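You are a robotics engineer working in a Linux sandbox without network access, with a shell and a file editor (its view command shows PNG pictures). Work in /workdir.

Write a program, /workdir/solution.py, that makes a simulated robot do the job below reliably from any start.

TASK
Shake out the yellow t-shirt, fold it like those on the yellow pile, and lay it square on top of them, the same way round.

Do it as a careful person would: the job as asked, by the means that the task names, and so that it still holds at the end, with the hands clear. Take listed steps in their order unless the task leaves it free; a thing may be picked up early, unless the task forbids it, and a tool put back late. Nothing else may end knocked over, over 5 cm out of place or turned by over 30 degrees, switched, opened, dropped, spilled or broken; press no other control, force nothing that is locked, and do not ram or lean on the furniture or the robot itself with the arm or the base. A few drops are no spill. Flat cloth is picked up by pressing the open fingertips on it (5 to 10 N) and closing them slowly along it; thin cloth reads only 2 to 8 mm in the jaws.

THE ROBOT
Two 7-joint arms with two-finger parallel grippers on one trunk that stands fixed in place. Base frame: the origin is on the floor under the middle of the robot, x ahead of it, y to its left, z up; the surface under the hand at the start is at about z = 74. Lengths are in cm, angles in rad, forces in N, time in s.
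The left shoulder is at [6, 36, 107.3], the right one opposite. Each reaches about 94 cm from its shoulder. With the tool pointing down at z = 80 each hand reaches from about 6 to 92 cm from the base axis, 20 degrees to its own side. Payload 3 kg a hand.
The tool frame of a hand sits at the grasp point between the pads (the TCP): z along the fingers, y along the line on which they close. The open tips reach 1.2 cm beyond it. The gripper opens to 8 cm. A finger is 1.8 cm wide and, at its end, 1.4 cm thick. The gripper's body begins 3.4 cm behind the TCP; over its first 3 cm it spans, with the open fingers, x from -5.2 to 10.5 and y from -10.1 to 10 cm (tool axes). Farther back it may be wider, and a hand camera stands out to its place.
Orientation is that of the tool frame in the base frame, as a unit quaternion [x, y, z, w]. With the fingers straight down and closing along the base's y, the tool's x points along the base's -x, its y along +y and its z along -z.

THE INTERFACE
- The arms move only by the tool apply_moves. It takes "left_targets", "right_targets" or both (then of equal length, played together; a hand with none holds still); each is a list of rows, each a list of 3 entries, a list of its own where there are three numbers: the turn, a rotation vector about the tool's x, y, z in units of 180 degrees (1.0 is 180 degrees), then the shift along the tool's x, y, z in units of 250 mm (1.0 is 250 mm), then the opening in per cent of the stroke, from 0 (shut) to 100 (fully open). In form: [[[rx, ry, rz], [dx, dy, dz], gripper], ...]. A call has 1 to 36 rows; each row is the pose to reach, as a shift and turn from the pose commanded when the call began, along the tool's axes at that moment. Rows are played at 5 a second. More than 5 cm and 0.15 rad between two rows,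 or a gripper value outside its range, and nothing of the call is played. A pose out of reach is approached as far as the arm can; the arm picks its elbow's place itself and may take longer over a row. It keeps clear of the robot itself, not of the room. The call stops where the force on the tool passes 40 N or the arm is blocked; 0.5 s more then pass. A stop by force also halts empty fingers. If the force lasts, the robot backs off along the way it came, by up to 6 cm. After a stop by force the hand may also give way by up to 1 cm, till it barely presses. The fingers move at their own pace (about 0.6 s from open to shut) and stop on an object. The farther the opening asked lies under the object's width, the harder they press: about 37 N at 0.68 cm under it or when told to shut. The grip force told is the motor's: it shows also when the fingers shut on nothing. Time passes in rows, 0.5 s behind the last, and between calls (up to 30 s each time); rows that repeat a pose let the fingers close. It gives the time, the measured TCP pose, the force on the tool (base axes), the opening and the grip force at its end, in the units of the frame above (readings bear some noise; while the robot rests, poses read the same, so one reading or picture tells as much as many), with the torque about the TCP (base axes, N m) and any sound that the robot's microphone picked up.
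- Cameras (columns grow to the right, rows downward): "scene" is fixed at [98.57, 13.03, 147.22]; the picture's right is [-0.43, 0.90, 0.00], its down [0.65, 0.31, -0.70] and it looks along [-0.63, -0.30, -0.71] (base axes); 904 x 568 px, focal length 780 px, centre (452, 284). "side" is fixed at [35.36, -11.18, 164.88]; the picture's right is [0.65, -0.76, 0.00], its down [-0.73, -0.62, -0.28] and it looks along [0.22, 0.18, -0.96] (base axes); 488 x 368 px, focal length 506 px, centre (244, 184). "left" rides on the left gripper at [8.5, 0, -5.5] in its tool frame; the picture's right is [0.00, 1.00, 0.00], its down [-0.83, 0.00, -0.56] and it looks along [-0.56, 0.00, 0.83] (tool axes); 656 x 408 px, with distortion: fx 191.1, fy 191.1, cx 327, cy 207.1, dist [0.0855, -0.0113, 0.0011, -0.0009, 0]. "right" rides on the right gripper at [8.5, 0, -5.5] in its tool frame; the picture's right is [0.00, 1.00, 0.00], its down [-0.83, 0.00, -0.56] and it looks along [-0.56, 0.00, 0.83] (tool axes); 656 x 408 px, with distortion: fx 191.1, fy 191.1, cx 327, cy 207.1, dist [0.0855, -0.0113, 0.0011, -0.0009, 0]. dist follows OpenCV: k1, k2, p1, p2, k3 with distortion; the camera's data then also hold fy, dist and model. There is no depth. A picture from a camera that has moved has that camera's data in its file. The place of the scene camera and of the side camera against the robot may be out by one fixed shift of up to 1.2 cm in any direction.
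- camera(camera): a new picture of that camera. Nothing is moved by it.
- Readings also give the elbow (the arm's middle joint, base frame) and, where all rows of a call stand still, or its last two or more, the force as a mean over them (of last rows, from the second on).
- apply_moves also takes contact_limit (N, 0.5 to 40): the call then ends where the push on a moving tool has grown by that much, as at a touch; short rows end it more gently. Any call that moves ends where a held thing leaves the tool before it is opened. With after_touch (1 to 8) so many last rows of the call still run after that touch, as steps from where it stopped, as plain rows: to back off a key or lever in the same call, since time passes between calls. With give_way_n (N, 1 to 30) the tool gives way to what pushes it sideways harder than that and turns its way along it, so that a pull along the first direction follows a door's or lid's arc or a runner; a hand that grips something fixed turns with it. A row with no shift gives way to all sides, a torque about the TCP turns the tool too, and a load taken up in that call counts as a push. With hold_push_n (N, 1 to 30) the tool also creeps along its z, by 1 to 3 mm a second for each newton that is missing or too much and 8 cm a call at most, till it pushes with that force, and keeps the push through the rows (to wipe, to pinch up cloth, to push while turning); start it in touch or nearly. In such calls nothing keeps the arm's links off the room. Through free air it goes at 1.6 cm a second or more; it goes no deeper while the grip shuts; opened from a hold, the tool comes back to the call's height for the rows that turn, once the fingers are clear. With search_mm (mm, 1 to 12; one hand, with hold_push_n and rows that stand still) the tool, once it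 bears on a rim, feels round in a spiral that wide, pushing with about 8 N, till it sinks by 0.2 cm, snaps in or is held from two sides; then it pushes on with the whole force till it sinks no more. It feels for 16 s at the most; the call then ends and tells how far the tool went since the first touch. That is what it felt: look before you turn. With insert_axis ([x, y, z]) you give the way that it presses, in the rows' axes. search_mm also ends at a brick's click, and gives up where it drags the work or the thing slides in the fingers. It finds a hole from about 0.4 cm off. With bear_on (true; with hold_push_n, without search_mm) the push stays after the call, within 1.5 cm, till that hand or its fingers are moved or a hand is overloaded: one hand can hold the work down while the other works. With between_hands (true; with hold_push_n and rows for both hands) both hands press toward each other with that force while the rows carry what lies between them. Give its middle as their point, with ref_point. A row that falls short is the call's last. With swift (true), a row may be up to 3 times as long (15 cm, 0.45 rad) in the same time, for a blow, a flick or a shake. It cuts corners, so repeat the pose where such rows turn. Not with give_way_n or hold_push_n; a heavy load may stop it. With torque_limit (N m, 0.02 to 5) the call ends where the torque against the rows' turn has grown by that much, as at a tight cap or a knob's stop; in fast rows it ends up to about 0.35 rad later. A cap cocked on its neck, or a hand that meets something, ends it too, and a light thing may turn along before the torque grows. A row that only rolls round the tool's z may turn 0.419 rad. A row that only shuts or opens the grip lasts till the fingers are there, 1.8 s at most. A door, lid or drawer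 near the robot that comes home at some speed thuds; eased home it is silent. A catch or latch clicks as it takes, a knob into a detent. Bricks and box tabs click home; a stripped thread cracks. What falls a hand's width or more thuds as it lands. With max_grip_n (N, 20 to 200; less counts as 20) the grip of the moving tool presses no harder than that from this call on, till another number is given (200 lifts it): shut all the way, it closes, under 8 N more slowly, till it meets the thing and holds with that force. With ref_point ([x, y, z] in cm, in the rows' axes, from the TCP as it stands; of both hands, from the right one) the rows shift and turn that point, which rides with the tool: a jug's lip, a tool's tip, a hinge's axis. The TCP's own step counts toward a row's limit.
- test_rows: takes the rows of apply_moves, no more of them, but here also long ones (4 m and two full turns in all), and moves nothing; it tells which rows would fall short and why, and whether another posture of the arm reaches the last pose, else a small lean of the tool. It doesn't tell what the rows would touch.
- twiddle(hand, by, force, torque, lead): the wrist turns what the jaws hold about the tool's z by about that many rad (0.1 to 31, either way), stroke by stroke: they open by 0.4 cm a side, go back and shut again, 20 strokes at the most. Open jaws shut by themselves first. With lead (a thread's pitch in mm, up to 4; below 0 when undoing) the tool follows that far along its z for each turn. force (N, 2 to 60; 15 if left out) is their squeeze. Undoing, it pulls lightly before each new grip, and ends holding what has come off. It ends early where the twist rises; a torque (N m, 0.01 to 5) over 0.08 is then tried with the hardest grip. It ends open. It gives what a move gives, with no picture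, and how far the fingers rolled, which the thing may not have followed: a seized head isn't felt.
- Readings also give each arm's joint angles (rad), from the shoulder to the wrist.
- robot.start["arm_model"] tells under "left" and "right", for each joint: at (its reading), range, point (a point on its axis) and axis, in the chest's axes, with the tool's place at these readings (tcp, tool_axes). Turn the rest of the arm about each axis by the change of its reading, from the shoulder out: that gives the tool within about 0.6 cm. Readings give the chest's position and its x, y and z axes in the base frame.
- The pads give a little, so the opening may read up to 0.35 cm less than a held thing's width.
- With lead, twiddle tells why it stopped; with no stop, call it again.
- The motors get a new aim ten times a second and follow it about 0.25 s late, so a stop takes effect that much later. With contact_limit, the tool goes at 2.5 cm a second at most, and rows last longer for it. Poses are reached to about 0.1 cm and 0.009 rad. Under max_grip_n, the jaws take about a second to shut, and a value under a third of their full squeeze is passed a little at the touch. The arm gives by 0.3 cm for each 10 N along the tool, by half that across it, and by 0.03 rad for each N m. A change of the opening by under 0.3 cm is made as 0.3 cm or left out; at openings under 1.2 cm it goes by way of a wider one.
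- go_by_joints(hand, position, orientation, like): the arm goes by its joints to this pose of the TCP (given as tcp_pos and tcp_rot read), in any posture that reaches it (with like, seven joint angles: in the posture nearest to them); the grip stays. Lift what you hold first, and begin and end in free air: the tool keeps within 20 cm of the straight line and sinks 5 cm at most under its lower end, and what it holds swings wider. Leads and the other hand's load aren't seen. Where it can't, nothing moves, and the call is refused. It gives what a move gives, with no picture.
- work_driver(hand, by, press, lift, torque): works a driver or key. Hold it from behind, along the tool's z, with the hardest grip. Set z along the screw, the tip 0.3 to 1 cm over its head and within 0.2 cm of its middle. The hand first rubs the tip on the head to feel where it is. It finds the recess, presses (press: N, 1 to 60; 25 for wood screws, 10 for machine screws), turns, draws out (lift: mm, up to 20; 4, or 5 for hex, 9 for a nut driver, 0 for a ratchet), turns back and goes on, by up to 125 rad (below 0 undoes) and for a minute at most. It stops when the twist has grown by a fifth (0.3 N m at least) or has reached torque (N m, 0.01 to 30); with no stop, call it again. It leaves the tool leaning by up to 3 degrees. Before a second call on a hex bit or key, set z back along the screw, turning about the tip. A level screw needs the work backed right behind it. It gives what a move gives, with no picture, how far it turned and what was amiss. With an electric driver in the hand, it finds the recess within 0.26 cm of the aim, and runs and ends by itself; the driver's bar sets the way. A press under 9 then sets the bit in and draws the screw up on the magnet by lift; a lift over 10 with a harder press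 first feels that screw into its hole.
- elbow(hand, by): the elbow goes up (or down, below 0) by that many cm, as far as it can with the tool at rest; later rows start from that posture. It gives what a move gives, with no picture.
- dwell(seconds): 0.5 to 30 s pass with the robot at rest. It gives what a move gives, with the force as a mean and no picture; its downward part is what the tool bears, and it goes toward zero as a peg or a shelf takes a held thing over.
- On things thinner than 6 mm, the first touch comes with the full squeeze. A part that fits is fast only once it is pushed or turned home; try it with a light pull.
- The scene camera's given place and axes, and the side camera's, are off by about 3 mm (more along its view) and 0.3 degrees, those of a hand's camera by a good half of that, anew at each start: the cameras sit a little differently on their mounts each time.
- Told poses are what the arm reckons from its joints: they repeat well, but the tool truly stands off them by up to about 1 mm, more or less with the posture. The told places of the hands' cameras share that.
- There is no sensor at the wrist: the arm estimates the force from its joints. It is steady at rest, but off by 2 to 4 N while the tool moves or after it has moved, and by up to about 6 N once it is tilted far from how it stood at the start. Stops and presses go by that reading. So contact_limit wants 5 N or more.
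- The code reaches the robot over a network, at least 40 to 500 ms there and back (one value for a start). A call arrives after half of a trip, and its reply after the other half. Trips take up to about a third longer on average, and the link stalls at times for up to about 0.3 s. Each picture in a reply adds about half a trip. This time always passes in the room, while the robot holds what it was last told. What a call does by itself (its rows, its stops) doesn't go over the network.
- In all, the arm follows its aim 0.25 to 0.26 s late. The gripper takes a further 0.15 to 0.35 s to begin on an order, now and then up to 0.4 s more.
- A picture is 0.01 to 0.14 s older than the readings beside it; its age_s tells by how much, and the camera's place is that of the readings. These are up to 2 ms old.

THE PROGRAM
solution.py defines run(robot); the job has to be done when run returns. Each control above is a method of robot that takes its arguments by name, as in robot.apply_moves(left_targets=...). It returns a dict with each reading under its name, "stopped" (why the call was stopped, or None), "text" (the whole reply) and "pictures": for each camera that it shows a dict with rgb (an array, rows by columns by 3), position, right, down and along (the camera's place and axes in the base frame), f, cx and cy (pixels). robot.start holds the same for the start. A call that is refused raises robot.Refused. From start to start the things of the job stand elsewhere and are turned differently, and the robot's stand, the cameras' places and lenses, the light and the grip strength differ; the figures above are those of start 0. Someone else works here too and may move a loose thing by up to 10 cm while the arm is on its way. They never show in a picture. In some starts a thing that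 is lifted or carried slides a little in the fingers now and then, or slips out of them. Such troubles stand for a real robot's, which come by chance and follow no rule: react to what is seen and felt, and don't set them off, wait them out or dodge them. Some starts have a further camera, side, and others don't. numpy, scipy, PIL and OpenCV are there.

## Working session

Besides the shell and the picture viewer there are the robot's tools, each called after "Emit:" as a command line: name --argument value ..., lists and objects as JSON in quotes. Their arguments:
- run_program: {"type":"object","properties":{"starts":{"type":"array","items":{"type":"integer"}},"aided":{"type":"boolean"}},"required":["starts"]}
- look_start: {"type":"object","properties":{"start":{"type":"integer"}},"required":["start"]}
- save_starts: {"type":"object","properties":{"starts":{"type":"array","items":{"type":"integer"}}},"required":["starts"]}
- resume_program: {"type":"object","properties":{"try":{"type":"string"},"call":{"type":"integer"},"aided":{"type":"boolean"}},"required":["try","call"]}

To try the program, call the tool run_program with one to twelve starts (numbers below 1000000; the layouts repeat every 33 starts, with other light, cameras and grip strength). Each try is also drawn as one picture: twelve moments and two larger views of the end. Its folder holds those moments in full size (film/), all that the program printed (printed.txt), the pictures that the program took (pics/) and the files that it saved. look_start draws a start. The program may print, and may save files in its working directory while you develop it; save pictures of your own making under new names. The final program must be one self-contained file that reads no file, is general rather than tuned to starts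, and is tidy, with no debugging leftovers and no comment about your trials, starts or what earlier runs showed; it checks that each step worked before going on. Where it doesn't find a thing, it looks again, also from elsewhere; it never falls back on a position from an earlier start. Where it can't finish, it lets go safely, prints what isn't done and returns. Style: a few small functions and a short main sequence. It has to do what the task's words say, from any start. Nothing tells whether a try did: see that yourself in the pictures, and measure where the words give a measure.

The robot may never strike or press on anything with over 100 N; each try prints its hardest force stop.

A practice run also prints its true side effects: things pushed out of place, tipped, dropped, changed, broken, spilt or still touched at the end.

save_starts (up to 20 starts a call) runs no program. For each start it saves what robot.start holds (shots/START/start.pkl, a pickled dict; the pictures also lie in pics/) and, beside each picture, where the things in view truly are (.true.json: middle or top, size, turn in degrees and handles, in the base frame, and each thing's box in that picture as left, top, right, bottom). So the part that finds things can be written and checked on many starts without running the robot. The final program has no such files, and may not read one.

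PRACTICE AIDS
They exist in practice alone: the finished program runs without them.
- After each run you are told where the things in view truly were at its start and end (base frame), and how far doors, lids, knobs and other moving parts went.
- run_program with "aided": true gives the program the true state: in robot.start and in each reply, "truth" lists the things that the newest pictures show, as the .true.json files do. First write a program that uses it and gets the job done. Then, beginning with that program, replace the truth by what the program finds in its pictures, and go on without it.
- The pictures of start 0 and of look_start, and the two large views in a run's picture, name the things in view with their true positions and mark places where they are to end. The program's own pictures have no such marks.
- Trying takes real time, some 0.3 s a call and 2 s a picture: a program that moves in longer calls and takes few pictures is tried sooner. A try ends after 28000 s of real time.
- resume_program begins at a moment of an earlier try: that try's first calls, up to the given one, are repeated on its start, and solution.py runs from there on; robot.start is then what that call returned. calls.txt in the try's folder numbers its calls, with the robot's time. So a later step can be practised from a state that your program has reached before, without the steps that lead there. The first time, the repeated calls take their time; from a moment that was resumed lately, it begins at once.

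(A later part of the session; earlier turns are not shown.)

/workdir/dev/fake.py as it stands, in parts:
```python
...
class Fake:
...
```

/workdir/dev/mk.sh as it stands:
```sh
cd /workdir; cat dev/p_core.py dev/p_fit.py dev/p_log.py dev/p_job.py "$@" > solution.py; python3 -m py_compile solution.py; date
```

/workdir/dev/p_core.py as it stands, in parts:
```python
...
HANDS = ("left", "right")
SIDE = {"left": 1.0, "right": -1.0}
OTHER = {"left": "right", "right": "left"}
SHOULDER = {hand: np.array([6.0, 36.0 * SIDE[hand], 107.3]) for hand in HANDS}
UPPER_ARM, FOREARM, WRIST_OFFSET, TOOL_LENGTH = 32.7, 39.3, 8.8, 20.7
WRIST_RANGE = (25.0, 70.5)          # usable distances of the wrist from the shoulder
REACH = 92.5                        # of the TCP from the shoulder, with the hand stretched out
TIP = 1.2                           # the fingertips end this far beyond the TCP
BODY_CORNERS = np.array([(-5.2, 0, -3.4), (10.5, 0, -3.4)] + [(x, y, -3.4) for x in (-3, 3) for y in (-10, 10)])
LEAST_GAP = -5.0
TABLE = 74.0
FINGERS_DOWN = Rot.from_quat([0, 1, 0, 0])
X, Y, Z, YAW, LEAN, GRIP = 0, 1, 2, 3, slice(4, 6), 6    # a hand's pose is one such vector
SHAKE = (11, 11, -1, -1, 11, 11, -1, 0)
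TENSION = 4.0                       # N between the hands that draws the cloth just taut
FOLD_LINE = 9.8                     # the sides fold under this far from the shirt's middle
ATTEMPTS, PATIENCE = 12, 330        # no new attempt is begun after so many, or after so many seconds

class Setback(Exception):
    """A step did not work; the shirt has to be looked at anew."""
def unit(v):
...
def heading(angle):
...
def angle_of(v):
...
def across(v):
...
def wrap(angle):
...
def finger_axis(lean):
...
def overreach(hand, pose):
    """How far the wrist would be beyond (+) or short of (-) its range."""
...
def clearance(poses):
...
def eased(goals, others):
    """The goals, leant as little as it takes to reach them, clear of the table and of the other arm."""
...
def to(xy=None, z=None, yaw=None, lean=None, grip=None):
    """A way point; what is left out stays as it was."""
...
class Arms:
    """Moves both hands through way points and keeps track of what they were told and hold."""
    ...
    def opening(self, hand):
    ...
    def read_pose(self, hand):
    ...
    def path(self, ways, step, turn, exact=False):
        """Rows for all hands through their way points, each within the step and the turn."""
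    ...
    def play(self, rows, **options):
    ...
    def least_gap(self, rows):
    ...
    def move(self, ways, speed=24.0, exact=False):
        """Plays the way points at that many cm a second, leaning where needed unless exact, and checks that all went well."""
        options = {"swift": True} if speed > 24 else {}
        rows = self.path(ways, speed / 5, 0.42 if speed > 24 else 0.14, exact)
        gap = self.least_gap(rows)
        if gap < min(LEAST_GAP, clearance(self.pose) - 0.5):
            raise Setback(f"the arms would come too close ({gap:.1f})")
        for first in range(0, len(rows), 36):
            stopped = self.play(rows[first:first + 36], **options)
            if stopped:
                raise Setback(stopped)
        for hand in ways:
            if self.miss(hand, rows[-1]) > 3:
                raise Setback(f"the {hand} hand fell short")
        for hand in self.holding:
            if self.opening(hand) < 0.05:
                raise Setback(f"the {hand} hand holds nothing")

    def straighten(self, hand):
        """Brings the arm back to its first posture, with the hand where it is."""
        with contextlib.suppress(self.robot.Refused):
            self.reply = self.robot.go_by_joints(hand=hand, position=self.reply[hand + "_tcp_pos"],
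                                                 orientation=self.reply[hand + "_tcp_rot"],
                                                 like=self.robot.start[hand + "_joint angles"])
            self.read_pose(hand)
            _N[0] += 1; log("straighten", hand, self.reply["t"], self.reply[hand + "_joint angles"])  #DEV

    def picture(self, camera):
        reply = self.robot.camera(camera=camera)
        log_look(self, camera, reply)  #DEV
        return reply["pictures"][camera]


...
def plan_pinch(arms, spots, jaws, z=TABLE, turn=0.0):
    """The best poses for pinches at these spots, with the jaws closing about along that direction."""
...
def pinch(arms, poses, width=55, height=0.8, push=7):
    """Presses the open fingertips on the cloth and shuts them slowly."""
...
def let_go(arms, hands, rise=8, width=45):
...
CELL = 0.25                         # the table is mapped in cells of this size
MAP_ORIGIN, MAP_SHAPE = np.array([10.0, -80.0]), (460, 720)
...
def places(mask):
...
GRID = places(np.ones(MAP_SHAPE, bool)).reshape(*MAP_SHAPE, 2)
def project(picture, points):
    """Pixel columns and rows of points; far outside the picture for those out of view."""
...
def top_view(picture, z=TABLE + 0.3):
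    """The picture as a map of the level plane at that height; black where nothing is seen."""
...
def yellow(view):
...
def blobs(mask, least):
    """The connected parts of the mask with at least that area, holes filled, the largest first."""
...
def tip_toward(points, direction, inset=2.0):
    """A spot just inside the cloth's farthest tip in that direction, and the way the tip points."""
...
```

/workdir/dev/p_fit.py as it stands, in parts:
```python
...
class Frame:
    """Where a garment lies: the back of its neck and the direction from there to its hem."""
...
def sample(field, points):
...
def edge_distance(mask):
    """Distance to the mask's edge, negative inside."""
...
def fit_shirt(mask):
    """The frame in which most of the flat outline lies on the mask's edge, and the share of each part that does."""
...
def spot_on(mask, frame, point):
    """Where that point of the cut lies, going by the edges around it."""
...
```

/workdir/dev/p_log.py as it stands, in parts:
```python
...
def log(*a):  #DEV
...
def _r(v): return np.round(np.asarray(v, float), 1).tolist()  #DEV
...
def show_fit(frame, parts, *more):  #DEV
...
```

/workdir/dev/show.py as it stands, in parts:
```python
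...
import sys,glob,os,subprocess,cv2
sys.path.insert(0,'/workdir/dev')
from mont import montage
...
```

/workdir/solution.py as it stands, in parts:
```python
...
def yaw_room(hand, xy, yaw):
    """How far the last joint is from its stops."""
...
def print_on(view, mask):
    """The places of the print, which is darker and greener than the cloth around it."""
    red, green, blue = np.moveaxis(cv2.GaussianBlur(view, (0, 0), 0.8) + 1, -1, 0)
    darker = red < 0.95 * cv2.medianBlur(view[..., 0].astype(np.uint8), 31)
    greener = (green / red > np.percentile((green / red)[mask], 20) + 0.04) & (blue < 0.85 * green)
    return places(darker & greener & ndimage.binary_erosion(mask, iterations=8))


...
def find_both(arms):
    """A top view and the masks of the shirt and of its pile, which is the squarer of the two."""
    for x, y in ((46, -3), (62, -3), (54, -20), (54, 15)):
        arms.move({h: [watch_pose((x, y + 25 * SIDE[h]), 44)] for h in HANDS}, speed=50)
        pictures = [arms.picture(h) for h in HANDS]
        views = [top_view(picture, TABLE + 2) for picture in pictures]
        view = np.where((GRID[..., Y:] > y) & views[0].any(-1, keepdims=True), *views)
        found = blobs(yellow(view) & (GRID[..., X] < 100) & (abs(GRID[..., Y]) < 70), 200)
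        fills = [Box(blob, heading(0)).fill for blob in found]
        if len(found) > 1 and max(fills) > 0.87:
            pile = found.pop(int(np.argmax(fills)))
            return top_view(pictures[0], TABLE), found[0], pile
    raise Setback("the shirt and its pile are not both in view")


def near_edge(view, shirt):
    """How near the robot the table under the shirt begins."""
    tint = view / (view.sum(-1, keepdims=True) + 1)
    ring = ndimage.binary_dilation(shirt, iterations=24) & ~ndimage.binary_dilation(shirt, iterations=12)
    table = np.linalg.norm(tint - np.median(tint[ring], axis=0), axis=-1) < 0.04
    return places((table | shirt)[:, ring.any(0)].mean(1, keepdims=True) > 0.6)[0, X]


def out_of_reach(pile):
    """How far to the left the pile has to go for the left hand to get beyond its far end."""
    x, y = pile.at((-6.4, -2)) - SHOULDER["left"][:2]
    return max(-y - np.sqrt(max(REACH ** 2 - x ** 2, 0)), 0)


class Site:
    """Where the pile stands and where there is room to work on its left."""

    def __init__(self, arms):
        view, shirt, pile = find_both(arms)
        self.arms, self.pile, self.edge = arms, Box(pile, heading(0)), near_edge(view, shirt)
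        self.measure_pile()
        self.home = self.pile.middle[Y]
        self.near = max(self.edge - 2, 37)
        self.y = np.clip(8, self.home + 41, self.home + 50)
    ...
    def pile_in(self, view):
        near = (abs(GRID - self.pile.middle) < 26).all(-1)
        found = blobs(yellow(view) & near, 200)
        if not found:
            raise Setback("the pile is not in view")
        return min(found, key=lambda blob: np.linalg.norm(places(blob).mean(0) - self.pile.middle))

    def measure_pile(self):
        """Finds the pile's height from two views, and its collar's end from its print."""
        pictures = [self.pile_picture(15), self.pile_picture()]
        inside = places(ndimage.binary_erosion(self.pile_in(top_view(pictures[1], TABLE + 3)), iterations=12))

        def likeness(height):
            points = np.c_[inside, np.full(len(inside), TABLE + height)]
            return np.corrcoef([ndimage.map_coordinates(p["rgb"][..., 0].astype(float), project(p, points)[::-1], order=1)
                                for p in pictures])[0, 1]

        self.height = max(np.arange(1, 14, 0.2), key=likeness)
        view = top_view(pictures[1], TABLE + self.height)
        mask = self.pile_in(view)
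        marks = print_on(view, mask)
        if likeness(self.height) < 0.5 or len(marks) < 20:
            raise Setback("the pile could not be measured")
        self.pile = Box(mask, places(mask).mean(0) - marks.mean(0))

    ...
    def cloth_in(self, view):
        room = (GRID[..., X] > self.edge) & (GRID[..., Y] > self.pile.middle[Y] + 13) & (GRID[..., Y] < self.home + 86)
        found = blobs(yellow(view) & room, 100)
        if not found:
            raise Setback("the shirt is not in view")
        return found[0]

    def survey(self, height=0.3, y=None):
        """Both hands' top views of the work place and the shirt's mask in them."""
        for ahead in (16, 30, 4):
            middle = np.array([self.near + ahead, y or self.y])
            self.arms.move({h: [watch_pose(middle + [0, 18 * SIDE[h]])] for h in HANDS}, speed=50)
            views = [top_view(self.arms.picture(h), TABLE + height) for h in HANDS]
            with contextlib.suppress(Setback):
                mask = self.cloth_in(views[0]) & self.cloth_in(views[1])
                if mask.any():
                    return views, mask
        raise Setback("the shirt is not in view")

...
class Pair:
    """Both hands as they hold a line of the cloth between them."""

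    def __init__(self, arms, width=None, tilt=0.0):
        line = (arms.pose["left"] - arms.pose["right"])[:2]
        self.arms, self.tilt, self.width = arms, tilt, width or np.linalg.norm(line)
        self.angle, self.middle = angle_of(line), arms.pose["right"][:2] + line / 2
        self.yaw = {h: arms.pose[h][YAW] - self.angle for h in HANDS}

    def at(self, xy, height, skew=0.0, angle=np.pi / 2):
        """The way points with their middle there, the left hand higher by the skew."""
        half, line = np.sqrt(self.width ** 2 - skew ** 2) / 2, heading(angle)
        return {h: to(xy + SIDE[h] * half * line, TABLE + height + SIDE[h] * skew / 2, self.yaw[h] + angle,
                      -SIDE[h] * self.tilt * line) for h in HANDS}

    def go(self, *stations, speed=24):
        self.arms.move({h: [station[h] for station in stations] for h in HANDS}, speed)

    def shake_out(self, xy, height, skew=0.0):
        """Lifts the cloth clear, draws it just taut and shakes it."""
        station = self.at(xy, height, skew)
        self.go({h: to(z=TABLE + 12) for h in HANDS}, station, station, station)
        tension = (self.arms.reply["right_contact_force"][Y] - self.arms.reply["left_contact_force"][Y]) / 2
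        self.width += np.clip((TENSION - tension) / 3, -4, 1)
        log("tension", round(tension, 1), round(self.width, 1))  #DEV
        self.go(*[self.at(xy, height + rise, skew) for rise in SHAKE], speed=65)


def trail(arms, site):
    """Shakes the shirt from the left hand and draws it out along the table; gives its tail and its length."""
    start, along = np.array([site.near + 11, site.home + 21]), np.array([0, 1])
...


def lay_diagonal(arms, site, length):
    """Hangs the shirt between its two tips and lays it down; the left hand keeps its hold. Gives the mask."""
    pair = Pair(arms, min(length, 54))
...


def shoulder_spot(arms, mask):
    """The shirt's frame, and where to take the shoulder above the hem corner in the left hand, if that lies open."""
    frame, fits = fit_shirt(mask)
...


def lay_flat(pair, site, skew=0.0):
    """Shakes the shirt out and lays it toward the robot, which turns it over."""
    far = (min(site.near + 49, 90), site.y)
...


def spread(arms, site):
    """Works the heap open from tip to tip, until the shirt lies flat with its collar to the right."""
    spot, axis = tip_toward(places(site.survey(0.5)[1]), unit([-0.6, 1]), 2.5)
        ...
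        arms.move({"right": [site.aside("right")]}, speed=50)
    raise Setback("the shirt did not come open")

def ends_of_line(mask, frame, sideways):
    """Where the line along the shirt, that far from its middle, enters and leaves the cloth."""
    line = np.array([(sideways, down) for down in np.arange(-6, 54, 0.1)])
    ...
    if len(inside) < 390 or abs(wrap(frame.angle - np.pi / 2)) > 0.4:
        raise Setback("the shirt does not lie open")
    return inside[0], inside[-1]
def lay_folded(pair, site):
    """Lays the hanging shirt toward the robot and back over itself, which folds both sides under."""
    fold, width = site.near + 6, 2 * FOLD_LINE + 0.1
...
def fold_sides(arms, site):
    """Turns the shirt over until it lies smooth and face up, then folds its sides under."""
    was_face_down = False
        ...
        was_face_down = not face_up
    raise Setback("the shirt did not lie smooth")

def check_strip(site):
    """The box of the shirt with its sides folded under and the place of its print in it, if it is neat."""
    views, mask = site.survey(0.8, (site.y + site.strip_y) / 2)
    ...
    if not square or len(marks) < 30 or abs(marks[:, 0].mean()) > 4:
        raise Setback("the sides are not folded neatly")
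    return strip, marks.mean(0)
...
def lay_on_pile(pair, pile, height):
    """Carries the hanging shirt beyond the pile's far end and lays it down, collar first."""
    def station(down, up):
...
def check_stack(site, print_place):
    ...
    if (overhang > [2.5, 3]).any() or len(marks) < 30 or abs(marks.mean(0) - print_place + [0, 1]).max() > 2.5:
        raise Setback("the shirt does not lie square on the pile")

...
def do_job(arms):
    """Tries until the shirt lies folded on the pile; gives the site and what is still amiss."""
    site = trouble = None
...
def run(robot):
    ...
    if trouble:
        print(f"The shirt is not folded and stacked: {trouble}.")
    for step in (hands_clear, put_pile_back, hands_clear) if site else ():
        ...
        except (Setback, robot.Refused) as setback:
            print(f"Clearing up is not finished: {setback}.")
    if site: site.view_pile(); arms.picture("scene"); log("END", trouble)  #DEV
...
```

```bash
cd /workdir && cp dev/p_job.py dev/p_job_025.py && cp dev/p_core.py dev/p_core_030.py && python3 - <<'E'
import re
p='dev/p_core.py'; s=open(p).read()
s=s.replace("LEAST_GAP = -5.0\n","")
s=s.replace("FOLD_LINE = 9.8  ","FOLD_LINE = 9.7  ")
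s=s.replace("ATTEMPTS, PATIENCE = 12, 330        #","SLACK = 2.0                         # the hands carry the folded shirt this much closer together than they took it\nATTEMPTS, PATIENCE = 12, 330        #")
s=s.replace('''        gap = self.least_gap(rows)
        if gap < min(LEAST_GAP, clearance(self.pose) - 0.5):
            raise Setback(f"the arms would come too close ({gap:.1f})")
''','''        if not exact and self.least_gap(rows) < min(1.0, clearance(self.pose) - 0.5):
            raise Setback("the arms would come too close")
''')
old=s[s.index("    def straighten(self, hand):"):s.index("    def picture(self, camera):")]
new='''    def straighten(self):
        """Brings an arm whose shoulder has wound up back to its first posture, with the hand where it is."""
        for hand in HANDS:
            if abs(np.take(self.reply[hand + "_joint angles"], [0, 2])).max() > 0.9:
                with contextlib.suppress(self.robot.Refused):
                    self.reply = self.robot.go_by_joints(hand=hand, position=self.reply[hand + "_tcp_pos"],
                                                         orientation=self.reply[hand + "_tcp_rot"],
                                                         like=self.robot.start[hand + "_joint angles"])
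                    self.read_pose(hand)
                    _N[0] += 1; log("straighten", hand, self.reply["t"], self.reply[hand + "_joint angles"])  #DEV

    def look_from(self, poses):
        """The pictures that the hands' cameras take once they have come to rest at these poses."""
        self.move({hand: [pose, pose] for hand, pose in poses.items()}, speed=50)
        return [self.picture(hand) for hand in poses]

'''
s=s.replace(old,new)
open(p,'w').write(s)
E
cat > dev/p_job.py <<'E'


# ---------------------------------------------------------------- the table and the pile

class Box(Frame):
    """A rectangle, as a frame at the middle of one end."""

    def __init__(self, middle, angle, width, length):
        super().__init__(middle - length / 2 * heading(angle), angle)
        self.middle, self.width, self.length = np.array(middle, float), width, length

    def moved(self, middle, angle):
        return Box(middle, angle, self.width, self.length)

    def outside(self, points):
        """How far the points lie beyond the sides and beyond the ends."""
        return abs(self.local(points) - [0, self.length / 2]) - [self.width / 2, self.length / 2]

    def filled_by(self, mask):
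        return mask.sum() * CELL ** 2 / (self.width * self.length)


def box_round(mask, toward):
    """The smallest box round the mask, with its frame at the end that lies in the given direction."""
    points = places(mask)
    corners = cv2.boxPoints(cv2.minAreaRect(points.astype(np.float32)))
    axes = Frame((0, 0), angle_of(min(corners - np.roll(corners, 1, 0), key=lambda side: unit(side) @ toward)))
    low, high = np.percentile(axes.local(points), [0.3, 99.7], axis=0) + [[-0.15], [0.15]]
    return Box(axes.at((low + high) / 2), axes.angle, *(high - low))


def print_on(view, mask):
    """The places of the print, which is darker and greener than the cloth around it."""
    red, green, blue = np.moveaxis(cv2.GaussianBlur(view, (0, 0), 0.8) + 1, -1, 0)
    darker = red < 0.95 * cv2.medianBlur(view[..., 0].astype(np.uint8), 31)
    greener = (green / red > np.percentile((green / red)[mask], 20) + 0.04) & (blue < 0.85 * green)
    return places(darker & greener & ndimage.binary_erosion(mask, iterations=8))


def watch_pose(xy, height=42):
    return to(xy, TABLE + height, 0.0, (-0.2, 0), 100)


def find_both(arms):
    """A top view and the masks of the shirt and of its pile, which is the squarer of the two."""
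    for x, y in ((46, -3), (62, -3), (54, -20), (54, 15)):
        pictures = arms.look_from({h: watch_pose((x, y + 25 * SIDE[h]), 44) for h in HANDS})
        views = [top_view(picture, TABLE + 2) for picture in pictures]
        view = np.where((GRID[..., Y:] > y) & views[0].any(-1, keepdims=True), *views)
        found = blobs(yellow(view) & (GRID[..., X] < 100) & (abs(GRID[..., Y]) < 70), 200)
        fills = [box_round(blob, heading(0)).filled_by(blob) for blob in found]
        if len(found) > 1 and max(fills) > 0.87:
            pile = found.pop(int(np.argmax(fills)))
            return top_view(pictures[0], TABLE), found[0], pile
    raise Setback("the shirt and its pile are not both in view")


def near_edge(view, shirt):
    """How near the robot the table under the shirt begins."""
    tint = view / (view.sum(-1, keepdims=True) + 1)
    ring = ndimage.binary_dilation(shirt, iterations=24) & ~ndimage.binary_dilation(shirt, iterations=12)
    table = np.linalg.norm(tint - np.median(tint[ring], axis=0), axis=-1) < 0.04
    return places((table | shirt)[:, ring.any(0)].mean(1, keepdims=True) > 0.6)[0, X]


def out_of_reach(pile):
    """How far to the left the pile has to go for the left hand to get beyond its far end."""
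    x, y = pile.at((-4.3, -1.5)) - SHOULDER["left"][:2]
    return 0.9 * max(-y - np.sqrt(max(REACH ** 2 - x ** 2, 0)), 0)


class Site:
    """Where the pile stands and where there is room to work on its left."""

    def __init__(self, arms):
        view, shirt, pile = find_both(arms)
        self.arms, self.pile, self.edge = arms, box_round(pile, heading(0)), near_edge(view, shirt)
        self.near = max(self.edge - 2, 37)
        self.slid = False
        self.measure_pile()
        self.plan_room()
        log("site", _r(self.pile.middle), round(self.pile.angle, 3), _r([self.pile.width, self.pile.length, self.height, self.edge, self.near, self.y, self.strip_y, out_of_reach(self.pile)]))  #DEV

    def plan_room(self):
        """Notes the pile's own place, and how far to the left the shirt is spread and is folded."""
        self.home = self.pile.middle
        self.y = np.clip(8, self.home[Y] + 41, self.home[Y] + 50)
        self.strip_y = max(self.y, self.home[Y] + out_of_reach(self.pile) + 39.5)

    def pile_picture(self, sideways=0.0):
        return self.arms.look_from({"right": watch_pose(self.pile.middle + [2, sideways], 36)})[0]

    def pile_in(self, view):
        found = blobs(yellow(view) & (abs(GRID - self.pile.middle) < 26).all(-1), 200)
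        if not found:
            raise Setback("the pile is not in view")
        return min(found, key=lambda blob: np.linalg.norm(places(blob).mean(0) - self.pile.middle))

    def measure_pile(self):
        """Finds the pile's height from two views, and its collar's end from the print in a third."""
        *pair, above = [self.pile_picture(sideways) for sideways in (12, -12, 0)]
        inside = places(ndimage.binary_erosion(self.pile_in(top_view(above, TABLE + 3)), iterations=12))

        def likeness(height):
            points = np.c_[inside, np.full(len(inside), TABLE + height)]
            return np.corrcoef([ndimage.map_coordinates(p["rgb"][..., 0].astype(float), project(p, points)[::-1], order=1)
                                for p in pair])[0, 1]

        self.height = max(np.arange(1, 14, 0.2), key=likeness)
        view = top_view(above, TABLE + self.height)
        mask = self.pile_in(view)
        marks = print_on(view, mask)
        log("measure", round(self.height, 1), round(likeness(self.height), 2), len(marks))  #DEV
        if likeness(self.height) < 0.5 or len(marks) < 20:
            raise Setback("the pile could not be measured")
        self.pile = box_round(mask, places(mask).mean(0) - marks.mean(0))

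    def view_pile(self, load=0.0):
        """A top view of the pile, with a load of that thickness on it, and its mask."""
        view = top_view(self.pile_picture(), TABLE + self.height + load)
        return view, self.pile_in(view)

    def find_pile(self):
        """Finds the pile anew. Gives the mask of the cloth that lies against it or hangs out over it."""
        mask = self.view_pile()[1]
        box = box_round(mask, -self.pile.down)
        log("pile", _r(box.middle), round(box.angle, 3), _r([box.width, box.length]), round(box.filled_by(mask), 2))  #DEV
        if max(abs(box.width - self.pile.width), abs(box.length - self.pile.length)) < 4:
            self.pile = self.pile.moved(box.middle, box.angle)
            if not self.slid:
                self.plan_room()
        return mask & (self.pile.outside(GRID).max(-1) > 4)

    def cloth_in(self, view):
        room = (GRID[..., X] > self.edge) & (GRID[..., Y] > self.pile.middle[Y] + 13) & (GRID[..., Y] < self.home[Y] + 86)
        found = blobs(yellow(view) & room, 100)
        if not found:
            raise Setback("the shirt is not in view")
        return found[0]

    def survey(self, height=0.3, y=None):
        """Both hands' top views of the work place and the shirt's mask in them."""
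        for ahead in (16, 30, 4):
            middle = np.array([self.near + ahead, self.y if y is None else y])
            pictures = self.arms.look_from({h: watch_pose(middle + [0, 18 * SIDE[h]]) for h in HANDS})
            views = [top_view(picture, TABLE + height) for picture in pictures]
            with contextlib.suppress(Setback):
                mask = self.cloth_in(views[0]) & self.cloth_in(views[1])
                if mask.any():
                    return views, mask
        raise Setback("the shirt is not in view")

    def aside(self, hand):
        return to((42, 48 * SIDE[hand] + SIDE[hand] * max(SIDE[hand] * self.y, 0) / 2), TABLE + 38, 0.0, (0, 0))


def slide_pile(arms, site, shift):
    """Pushes the pile sideways with the open fingertips low on its side, in short rising strokes, and finds it anew."""
    pile, low, site.slid = site.pile, TABLE + 2.0, True
    way = np.sign(shift @ pile.sideways) * pile.sideways
    touch = pile.middle - (pile.width / 2 + 1.1) * way
    arms.move({"right": [to(touch - 3 * way, TABLE + 16, wrap(angle_of(way) - np.pi), 0.35 * way, 100)]}, speed=50)
    arms.move({"right": [to(z=low + 2), to(z=low + 0.7), to(z=low), to(touch - 1.5 * way)]})
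    for end in np.linspace(touch, touch + shift, 1 + int(np.ceil(abs(shift @ way) / 4)))[1:]:
        arms.play(arms.path({"right": [to(end, low + 0.5), to()]}, 1.6, 0.14), contact_limit=15)
        reached = arms.pose["right"][:2]
        site.pile = pile.moved(pile.middle + reached - touch, pile.angle)
        arms.move({"right": [to(reached - 1.5 * way), to(z=low)]}, speed=8)
    arms.move({"right": [to(reached - 4 * way), to(z=TABLE + 16)]})
    site.find_pile()


def put_pile_back(arms, site):
    """Slides the pile back to its own place, if it was slid from there."""
    if not site.slid:
        return
    site.find_pile()
    for _ in range(4):
        x, y = site.home - site.pile.middle
        if abs(y) < 1.5:
            site.slid = False
            return
        slide_pile(arms, site, np.array([np.clip(x, -abs(y) / 4, abs(y) / 4), y]))
    raise Setback("the pile would not slide back")


# ---------------------------------------------------------------- shaking out

class Pair:
    """Both hands as they hold a line of the cloth between them."""

    def __init__(self, arms, width=None, tilt=0.0):
        line = (arms.pose["left"] - arms.pose["right"])[:2]
        self.arms, self.tilt, self.width = arms, tilt, width or np.linalg.norm(line)
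        self.angle, self.middle = angle_of(line), arms.pose["right"][:2] + line / 2
        self.yaw = {h: arms.pose[h][YAW] - self.angle for h in HANDS}

    def at(self, xy, height, skew=0.0, angle=np.pi / 2):
        """The way points with their middle there, the left hand higher by the skew."""
        half, line = np.sqrt(self.width ** 2 - skew ** 2) / 2, heading(angle)
        return {h: to(xy + SIDE[h] * half * line, TABLE + height + SIDE[h] * skew / 2, self.yaw[h] + angle,
                      -SIDE[h] * self.tilt * line) for h in HANDS}

    def go(self, *stations, speed=24):
        self.arms.move({h: [station[h] for station in stations] for h in HANDS}, speed)

    def shake_out(self, xy, height, skew=0.0):
        """Lifts the cloth clear, draws it just taut and shakes it."""
        station = self.at(xy, height, skew)
        self.go({h: to(z=TABLE + 12) for h in HANDS}, station, station, station)
        tension = (self.arms.reply["right_contact_force"][Y] - self.arms.reply["left_contact_force"][Y]) / 2
        self.width += np.clip((TENSION - tension) / 3, -4, 1)
        log("tension", round(tension, 1), round(self.width, 1))  #DEV
        self.go(*[self.at(xy, height + rise, skew) for rise in SHAKE], speed=65)


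def trail(arms, site):
    """Shakes the shirt from the left hand and draws it out along the table; gives its tail and its length."""
    start, along = np.array([site.near + 11, site.home[Y] + 21]), np.array([0, 1])
    arms.move({"right": [site.aside("right")], "left": [to(z=TABLE + 20), to(start + 8 * along, TABLE + 62, 0.0, (0, 0))]})
    arms.move({"left": [to(z=TABLE + 62 + rise) for rise in SHAKE]}, speed=65)
    arms.move({"left": [to(start + y * along, TABLE + up, lean=(0, 0)) for y, up in ((0, 60), (0, 58), (38, 41), (55, 28))]})
    picture, = arms.look_from({"right": watch_pose(start + [-4, 4], 34)})
    spot, axis = tip_toward(places(site.cloth_in(top_view(picture, TABLE + 0.5))), -along)
    length = 27.3 + 0.75 * np.linalg.norm(spot - arms.pose["left"][:2])
    log("tail", _r(spot), _r(axis), "length", _r(length))  #DEV
    return spot, axis, length


def lay_diagonal(arms, site, length):
    """Hangs the shirt between its two tips and lays it down; the left hand keeps its hold. Gives the mask."""
    pair, x = Pair(arms, min(length, 54)), max(site.near, 41)
    far, near = (min(x + 41, 84), site.y), (x, site.y)
    pair.go({"left": to(), "right": to(z=TABLE + 12)}, pair.at(far, 42), pair.at(far, 42), pair.at(far, 34), pair.at(near, 3))
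    let_go(arms, ["right"])
    return site.cloth_in(top_view(arms.look_from({"right": watch_pose((x + 14, site.y - 10))})[0]))


def shoulder_spot(arms, mask):
    """The shirt's frame, and where to take the shoulder above the hem corner in the left hand, if that lies open."""
    frame, fits = fit_shirt(mask)
    held = frame.local(arms.pose["left"][:2])
    side = np.sign(held[0])
    show_fit(frame, fits, held)  #DEV
    if np.linalg.norm(held - [16 * side, 43]) < 9 and min(fits["shoulder", side], fits["collar", side]) > 0.6:
        return frame, spot_on(mask, frame, (10.75 * side, 2.6))
    return frame, None


def lay_flat(pair, site, skew=0.0):
    """Shakes the shirt out and lays it toward the robot, which turns it over."""
    far = (min(site.near + 49, 90), site.y)
    pair.shake_out((site.near + 26, site.y), 50, skew)
    pair.go(*[pair.at(far, 46, skew)] * 3, pair.at(far, 40, skew), pair.at((site.near + 1, site.y), 2.5))
    let_go(pair.arms, HANDS)


def spread(arms, site):
    """Works the heap open from tip to tip, until the shirt lies flat with its collar to the right."""
    spot, axis = tip_toward(places(site.survey(0.5)[1]), unit([-0.6, 1]), 2.5)
    for _ in range(8):
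        arms.straighten()
        pinch(arms, plan_pinch(arms, {"left": spot}, across(axis)))
        spot, axis, length = trail(arms, site)
        if length > 53:
            pinch(arms, plan_pinch(arms, {"right": spot}, across(axis)))
            mask = lay_diagonal(arms, site, length)
            frame, shoulder = shoulder_spot(arms, mask)
            if shoulder is not None:
                pinch(arms, plan_pinch(arms, {"right": shoulder}, frame.sideways, turn=wrap(np.pi / 2 - frame.angle)))
                return lay_flat(Pair(arms, 43.6), site, skew=4)
            spot, axis = tip_toward(places(mask), unit([-0.4, -1]))
        let_go(arms, ["left"], rise=14)
        arms.move({"right": [site.aside("right")]}, speed=50)
    raise Setback("the shirt did not come open")


# ---------------------------------------------------------------- folding

def ends_of_line(mask, frame, sideways):
    """Where the line along the shirt, that far from its middle, enters and leaves the cloth."""
    line = np.array([(sideways, down) for down in np.arange(-6, 54, 0.1)])
    inside = line[sample(edge_distance(mask), frame.at(line)) < 0]
    if len(inside) < 390 or abs(wrap(frame.angle - np.pi / 2)) > 0.4:
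        raise Setback("the shirt does not lie open")
    return inside[0], inside[-1]


def lay_folded(pair, site):
    """Lays the hanging shirt toward the robot and back over itself, which folds both sides under."""
    fold, width = max(site.edge + 2.5, 43), 2 * FOLD_LINE + 0.1
    far = (fold + 29, site.strip_y)
    pair.shake_out((fold + 20, site.strip_y), 46)
    arc = [(-0.62, 0.68), (-0.28, 0.86), (0.14, 0.88), (0.45, 0.62), (0.72, 0.33), (0.975, 0.13)]
    arc = [pair.at((fold + ahead * width, site.strip_y), up * width) for ahead, up in arc]
    pair.go(*[pair.at(far, 41)] * 3, pair.at(far, 37), arc[0])
    pair.go(*arc[1:], speed=15)
    let_go(pair.arms, HANDS, width=35)


def fold_sides(arms, site):
    """Turns the shirt over until it lies smooth and face up, then folds its sides under."""
    was_face_down = False
    for _ in range(5):
        views, mask = site.survey()
        frame, fits = fit_shirt(mask)
        show_fit(frame, fits, *[len(print_on(view, mask)) for view in views])  #DEV
        top, bottom = ends_of_line(mask, frame, -FOLD_LINE)
        face_up = was_face_down or sum(len(print_on(view, mask)) for view in views) > 5
        smooth = min(fits[part, -1] for part in ("shoulder", "sleeve", "side")) > 0.6 and bottom[1] - top[1] > 44
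        log("line", _r(top), _r(bottom), face_up, smooth)  #DEV
        spots = {"right": frame.at(top + [0, 1.4]), "left": frame.at(bottom - [0, 1.4])}
        arms.straighten()
        pinch(arms, plan_pinch(arms, spots, frame.sideways))
        pair = Pair(arms, np.linalg.norm(spots["left"] - spots["right"]) + 0.5)
        if face_up and smooth:
            return lay_folded(pair, site)
        lay_flat(pair, site)
        was_face_down = not face_up
    raise Setback("the shirt did not lie smooth")


def check_strip(site):
    """The box of the shirt with its sides folded under and the place of its print in it, if it is neat."""
    views, mask = site.survey(0.8, (site.y + site.strip_y) / 2)
    strip = box_round(mask, heading(-np.pi / 2))
    marks = strip.local(print_on(views[1], mask))
    log("strip", _r(strip.neck), round(strip.angle, 2), _r([strip.width, strip.length]), round(strip.filled_by(mask), 3), len(marks), _r(marks.mean(0)) if len(marks) else "")  #DEV
    square = -1.7 < strip.width - site.pile.width < 0.8 and strip.length > 45 and strip.filled_by(mask) > 0.92
    if not square or len(marks) < 30 or not -3 < marks[:, 0].mean() < 0.5:
        raise Setback("the sides are not folded neatly")
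    return strip, marks.mean(0)


# ---------------------------------------------------------------- stacking

def bring_in_reach(arms, site, strip):
    """Slides the pile toward the strip, as far as both hands need to lay the shirt on it."""
    arms.move({"left": [site.aside("left")]}, speed=50)
    if site.find_pile().sum() * CELL ** 2 > 60:
        raise Setback("the shirt lies against the pile")
    for _ in range(3):
        need = min(out_of_reach(site.pile), strip.neck[Y] - site.pile.middle[Y] - site.pile.width / 2 - 4.5)
        if need < 0.8:
            return
        slide_pile(arms, site, np.array([0, need]))


def lift_middle(arms, strip):
    """Takes the strip across its middle, with the sides under it, and lifts it so that it hangs folded in half."""
    tilt, line, poses = 0.38, -strip.sideways, {}
    for hand in HANDS:
        spot = strip.middle + 0.3 * strip.down + SIDE[hand] * 5.3 * line
        lean = -SIDE[hand] * tilt * line
        poses[hand] = np.r_[np.r_[spot, TABLE] - TIP * finger_axis(lean), angle_of(line) - np.pi * (hand == "left"), lean, 0]
    arms.straighten()
    pinch(arms, poses, width=75, height=1.2, push=8)
    log("middle pinch", *[arms.opening(h) for h in HANDS])  #DEV
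    pair = Pair(arms, tilt=tilt)
    pair.width -= SLACK
    pair.go(*[pair.at(pair.middle - back * strip.down, up, angle=pair.angle) for back, up in ((5, 12), (14, 25), (14, 28))])
    return Pair(arms, pair.width, tilt)


def lay_on_pile(pair, pile, height):
    """Carries the hanging shirt beyond the pile's far end and lays it down, collar first."""
    def station(down, up):
        return pair.at(pile.at((0, down)), height + up, angle=pair.angle + turn)

    def in_reach(goals):
        poses = eased({h: np.nan_to_num(goal) for h, goal in goals.items()}, pair.arms.pose)
        return all(overreach(h, pose) < 0.3 for h, pose in poses.items())

    turn = wrap(pile.angle - np.pi / 2 - pair.angle)
    first = next((down for down in np.arange(-4, 0, 0.5) if in_reach(station(down, 25))), 0)
    log("run-up", first)  #DEV
    way = pile.at((0, first)) - pair.middle
    pair.go(*[pair.at(pair.middle + s * way, height + 28, angle=pair.angle + s * turn) for s in np.linspace(0, 1, 7)[1:]])
    pair.go(*[station(first, 26)] * 3)
    landing = station(first, 23), station(first + 8, 17)
    pair.width += SLACK
    pair.go(*landing, station(pile.length - 1.3, 3.7), speed=15)
    let_go(pair.arms, HANDS, width=50)


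def bulge(points):
    """How far the points, given about their middle, stick out beyond the run of any of their four edges."""
    def beyond_edge(along, out):
        return out.max() - np.median([out[abs(along - at) < 0.5].max() for at in range(-8, 9)])

    return max(beyond_edge(points[:, 1 - axis], sign * points[:, axis]) for axis in (0, 1) for sign in (1, -1))


def check_stack(site, print_place):
    """Checks that the shirt has the pile's size, that nothing sticks out and that the print lies where it should."""
    view, mask = site.view_pile(1.5)
    pile, points, marks = site.pile, places(mask), print_on(view, mask)
    local = pile.local(points) - [0, pile.length / 2]
    log("stack", _r(local.min(0) + [pile.width / 2, pile.length / 2]), _r(local.max(0) - [pile.width / 2, pile.length / 2]), _r(np.ptp(local, axis=0)), "bulge", _r(bulge(local)), len(marks), _r(pile.local(marks).mean(0) - print_place) if len(marks) else "")  #DEV
    site.arms.picture("scene")  #DEV
    fits = (pile.outside(points) < [2.3, 2.8]).all() and np.ptp(local[:, 0]) < pile.width + 2.9 and bulge(local) < 1.5
    if not fits or len(marks) < 30 or abs(pile.local(marks).mean(0) - print_place).max() > 2:
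        raise Setback("the shirt does not lie square on the pile")


def stack(arms, site):
    """Folds the strip in half onto the pile."""
    strip, print_place = check_strip(site)
    bring_in_reach(arms, site, strip)
    if site.slid:
        strip, print_place = check_strip(site)
    lay_on_pile(lift_middle(arms, strip), site.pile, site.height)
    arms.move({"left": [site.aside("left")]}, speed=50)
    check_stack(site, print_place)


# ---------------------------------------------------------------- clearing up

def hands_clear(arms, site):
    """Draws what is still held out on the work place and takes the hands aside."""
    keeper = next((h for h in HANDS if h in arms.holding and arms.opening(h) > 0.05), None)
    let_go(arms, [h for h in HANDS if h != keeper], rise=3)
    for hand in sorted(HANDS, key=lambda h: h == keeper):
        away = unit((arms.pose[hand] - arms.pose[OTHER[hand]])[:2])
        if hand == keeper:
            tail, end = (site.near + 10, site.strip_y + 8), (site.near + 28, site.strip_y - 12)
            arms.move({hand: [to(z=TABLE + 45), to(tail, TABLE + 58, 0.0, (0, 0)), to(z=TABLE + 40), to(end, TABLE + 8, lean=(0, 0))]})
            let_go(arms, [hand])
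        arms.move({hand: [to(arms.pose[hand][:2] + 6 * away, max(arms.pose[hand][Z], TABLE + 20)), site.aside(hand)]}, speed=50)


def free_shirt(arms, site):
    """Takes the shirt back to the work place if it lies on the pile or against it."""
    for down in (5, 11, 17):
        beside = ndimage.distance_transform_edt(site.find_pile())
        if beside.max() * CELL > 2:
            spot = GRID[np.unravel_index(beside.argmax(), MAP_SHAPE)]
        else:
            spot = site.pile.at((0, down))
            with contextlib.suppress(Setback):
                return site.survey()
            hands_clear(arms, site)
        with contextlib.suppress(Setback):
            pinch(arms, plan_pinch(arms, {"right": spot}, heading(np.pi / 2), TABLE + site.height + 2))
            arms.move({"right": [to(z=TABLE + 20)]})
        hands_clear(arms, site)
    raise Setback("the shirt could not be taken off the pile")


def start_over(arms, site):
    """Brings shirt and pile back to how they were at first."""
    hands_clear(arms, site)
    free_shirt(arms, site)
    if site.slid:
        hands_clear(arms, site)
        put_pile_back(arms, site)


def do_job(arms):
    """Tries until the shirt lies folded on the pile; gives the site and what is still amiss."""
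    site = trouble = None
    for _ in range(ATTEMPTS):
        try:
            if site:
                start_over(arms, site)
            site = site or Site(arms)
            spread(arms, site)
            fold_sides(arms, site)
            stack(arms, site)
            return site, None
        except (Setback, arms.robot.Refused) as setback:
            trouble = setback
            log("SETBACK", setback)  #DEV
        if arms.reply["t"] > PATIENCE:
            break
    return site, trouble


def run(robot):
    arms = Arms(robot)
    site, trouble = do_job(arms)
    if trouble:
        print(f"The shirt is not folded and stacked: {trouble}.")
    for step in (hands_clear, put_pile_back, hands_clear) if site else ():
        try:
            step(arms, site)
        except (Setback, robot.Refused) as setback:
            print(f"Clearing up is not finished: {setback}.")
    if site: site.view_pile(); arms.picture("scene"); log("END", trouble)  #DEV
E
cat dev/fake.py; sh dev/mk.sh
```

```text
"""A kinematic stand-in for the robot, to catch crashes and clearance/reach problems before a real try."""
import pickle, numpy as np, json, glob
from scipy.spatial.transform import Rotation as Rot
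class Fake:
    class Refused(Exception): pass
    def __init__(s, n):
        s.start=pickle.load(open(f'/workdir/shots/{n}/start.pkl','rb'))
        th={}
        for f in glob.glob(f'/workdir/shots/{n}/pics/*.true.json'):
            for t in json.load(open(f))['things']: th[(t['name'],tuple(t['centre']))]=t
        s.start['truth']=sorted(th.values(),key=lambda t:-t['centre'][2])
        s.r=dict(s.start)
    def apply_moves(s, **kw):
        r=dict(s.r); n=0
        for h in ('left','right'):
            rows=kw.get(h+'_targets')
            if rows is None: continue
            assert 1<=len(rows)<=36
            k=3 if kw.get('swift') else 1
            prev=(Rot.identity(),np.zeros(3))
            for rv,d,g in rows:
                q=Rot.from_rotvec(np.array(rv)*np.pi); d=np.array(d)*25
                assert np.linalg.norm(d-prev[1])<=5*k and (prev[0].inv()*q).magnitude()<=0.15*k and 0<=g<=100,(h,d-prev[1],(prev[0].inv()*q).magnitude())
                prev=(q,d)
            R=Rot.from_quat(r[h+'_tcp_rot'])
            r[h+'_tcp_pos']=(np.array(r[h+'_tcp_pos'])+R.apply(d)).tolist(); r[h+'_tcp_rot']=(R*q).as_quat().tolist()
            if 'hold_push_n' in kw: r[h+'_tcp_pos'][2]=75.4
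            r[h+'_opening']=max(0.3,g*0.08); n=len(rows)
        r['t']+=n*0.2+0.8; r['stopped']=None
        s.r=r; return r
    def camera(s,camera): return {'pictures':{camera:s.start['pictures'][camera]},'truth':s.start['truth']}
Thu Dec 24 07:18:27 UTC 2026
```

```bash
cd /workdir && cat > dev/offline.py <<'E'
import sys,glob,os,time,copy; sys.path.insert(0,'/workdir/dev'); os.chdir('/tmp')
from fake import Fake
exec(open('/workdir/solution.py').read())
log=lambda *a:None; log_move=lambda *a:None; log_look=lambda *a:None
L={0:(56,-43.3),1:(56,-33.3),3:(61,-48.3),4:(51,-18.3),5:(46,-28.3),7:(46,-13.3),10:(46,-43.3),14:(56,-23.3),15:(61,-38.3),17:(76,-33.3),19:(51,-48.3),24:(61,-23.3),25:(66,-43.3),29:(56,-38.3)}
def rect(c,ang,w,l):
    f=Frame(c,ang); q=f.local(GRID); return (abs(q[...,0])<w/2)&(abs(q[...,1])<l/2)
play=Arms.play; stat={}
def play2(s,rows,**o):
    stat['over']=max(stat.get('over',0),max(abs(overreach(h,r[h])) for r in rows for h in r))
    stat['gap']=min(stat.get('gap',99),s.least_gap(rows))
    stat['yaw']=min(stat.get('yaw',9),min(yaw_room(h,r[h][:2],r[h][YAW]) for r in rows for h in r))
    return play(s,rows,**o)
Arms.play=play2
for n in [int(a) for a in sys.argv[1:]] or L:
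    px,py=L[n]; px-=0.4; r=Fake(n); arms=Arms(r); site=Site.__new__(Site); site.arms=arms
    site.pile=Box((px,py),np.pi,20.4,22.7); site.edge=px-24.6; site.height=3.4; site.slid=False
    site.near=max(site.edge-2,37); site.plan_room(); d=out_of_reach(site.pile)
    out=[f"{n} d={d:.1f} sy={site.strip_y:.0f}"]
    def step(name,f,branch=False):
        global arms
        stat.clear(); a=copy.deepcopy(arms) if branch else None
        try: res=f()
        except Setback as e: out.append(f"{name}:!{e}"); res=None
        if stat.get('over',0)>0.6 or stat.get('gap',9)<2.5 or stat.get('yaw',1)<0: out.append(f"{name}:o{stat['over']:.1f},g{stat['gap']:.1f},y{stat['yaw']:.1f}")
        if branch: arms=a; site.arms=a
        return res
    site.cloth_in=lambda v: rect((site.near+11,py+76-20),np.pi/2,6,40)
    site.view_pile=lambda *a:(site.pile_picture(),rect(site.pile.middle,np.pi,20.4,22.7))
    step('mp',lambda:[site.pile_picture(s) for s in (12,-12,0)])
    step('survey',lambda:site.survey())
    step('p1',lambda:pinch(arms,plan_pinch(arms,{'left':np.array([px-8,py+50])},heading(0.6))))
    spot,axis,length=step('trail',lambda:trail(arms,site))
    step('hc1',lambda:hands_clear(arms,site),True)
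    step('p2',lambda:pinch(arms,plan_pinch(arms,{'right':spot},across(axis))))
    step('diag',lambda:lay_diagonal(arms,site,54))
    fr=Frame((max(site.near,41)+20,site.y-12),np.radians(139))
    step('p3',lambda:pinch(arms,plan_pinch(arms,{'right':fr.at((-10.75,2.6))},fr.sideways,turn=wrap(np.pi/2-fr.angle))))
    step('flat',lambda:lay_flat(Pair(arms,43.6),site,4))
    step('survey',lambda:site.survey())
    fr=Frame((site.near+7,site.y-24),np.pi/2)
    step('p4',lambda:pinch(arms,plan_pinch(arms,{'right':fr.at((-9.8,2.4)),'left':fr.at((-9.8,45))},fr.sideways)))
    step('hc2',lambda:hands_clear(arms,site),True)
    step('folded',lambda:lay_folded(Pair(arms),site)); out.append(f"Lyaw{arms.pose['left'][YAW]:.1f}")
    step('survey',lambda:site.survey(0.8,(site.y+site.strip_y)/2))
    strip=Box((max(site.edge+2.5,43)+10.5,site.strip_y-0.3),np.pi/2,19.8,47.4)
    step('bring',lambda:bring_in_reach(arms,site,strip)); out.append(f"slid{site.pile.middle[1]-py:.1f}")
    if site.slid: step('survey',lambda:site.survey(0.8,(site.y+site.strip_y)/2))
    pair=step('lift',lambda:lift_middle(arms,strip))
    step('hc3',lambda:hands_clear(arms,site),True); pair.arms=arms
    log=lambda *a:out.append(str(a[1])) if a[0]=='run-up' else None
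    step('lay',lambda:lay_on_pile(pair,site.pile,site.height))
    step('hc4',lambda:hands_clear(arms,site),True)
    step('aside',lambda:arms.move({"left": [site.aside("left")]}, speed=50)); step('pp',lambda:site.pile_picture())
    def unc():
        pinch(arms, plan_pinch(arms, {"right": site.pile.at((0,5))}, heading(np.pi / 2), TABLE + site.height + 2)); arms.move({"right": [to(z=TABLE + 20)]}); hands_clear(arms,site)
    step('uncover',unc,True)
    step('hc5',lambda:hands_clear(arms,site))
    step('back',lambda:put_pile_back(arms,site)); step('hc6',lambda:hands_clear(arms,site))
    print(*out,f"t={arms.reply['t']:.0f}",flush=True)
E
time python3 dev/offline.py
```

```text
0 d=6.1 sy=7 Lyaw-1.6 slid6.2 lift:o0.0,g1.9,y1.0 -2.0 t=153
1 d=0.0 sy=8 Lyaw-1.6 slid0.0 lift:o0.0,g1.8,y0.9 -4.0 t=123
3 d=15.0 sy=6 Lyaw-1.6 slid15.0 lift:o0.0,g2.0,y1.0 -1.0 t=166
4 d=0.0 sy=23 Lyaw-1.6 slid0.0 lift:o0.0,g0.4,y0.7 -4.0 t=121
5 d=0.0 sy=13 Lyaw-1.6 slid0.0 lift:o0.0,g1.3,y0.9 -4.0 t=120
7 d=0.0 sy=28 Lyaw-1.6 slid0.0 lift:o0.0,g0.1,y0.6 -4.0 t=122
10 d=0.0 sy=7 Lyaw-1.6 slid0.0 lift:o0.0,g1.9,y1.0 -4.0 t=123
14 d=0.0 sy=18 Lyaw-1.6 slid0.0 lift:o0.0,g0.8,y0.8 -4.0 t=121
15 d=6.0 sy=8 Lyaw-1.6 slid6.0 lift:o0.0,g1.8,y0.9 -2.0 t=153
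17 d=20.8 sy=27 Lyaw-1.6 slid21.5 lift:o0.0,g-3.6,y0.6 -1.5 t=190
19 d=6.8 sy=2 Lyaw-1.6 slid6.8 -2.0 t=153
24 d=0.0 sy=18 Lyaw-1.6 slid0.0 lift:o0.0,g0.8,y0.8 -4.0 t=122
25 d=15.7 sy=12 Lyaw-1.6 slid16.5 lift:o0.0,g1.2,y0.9 -1.5 t=179
29 d=1.6 sy=8 Lyaw-1.6 slid1.7 lift:o0.0,g1.8,y0.9 -2.5 t=146
real	0m27.859s
user	0m26.402s
sys	0m1.347s
```

```bash
cd /workdir && sed -i 's/ATTEMPTS, PATIENCE = 12, 330  /ATTEMPTS, PATIENCE = 12, 400  /' dev/p_core.py && sh dev/mk.sh
```

```text
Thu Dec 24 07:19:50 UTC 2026
```

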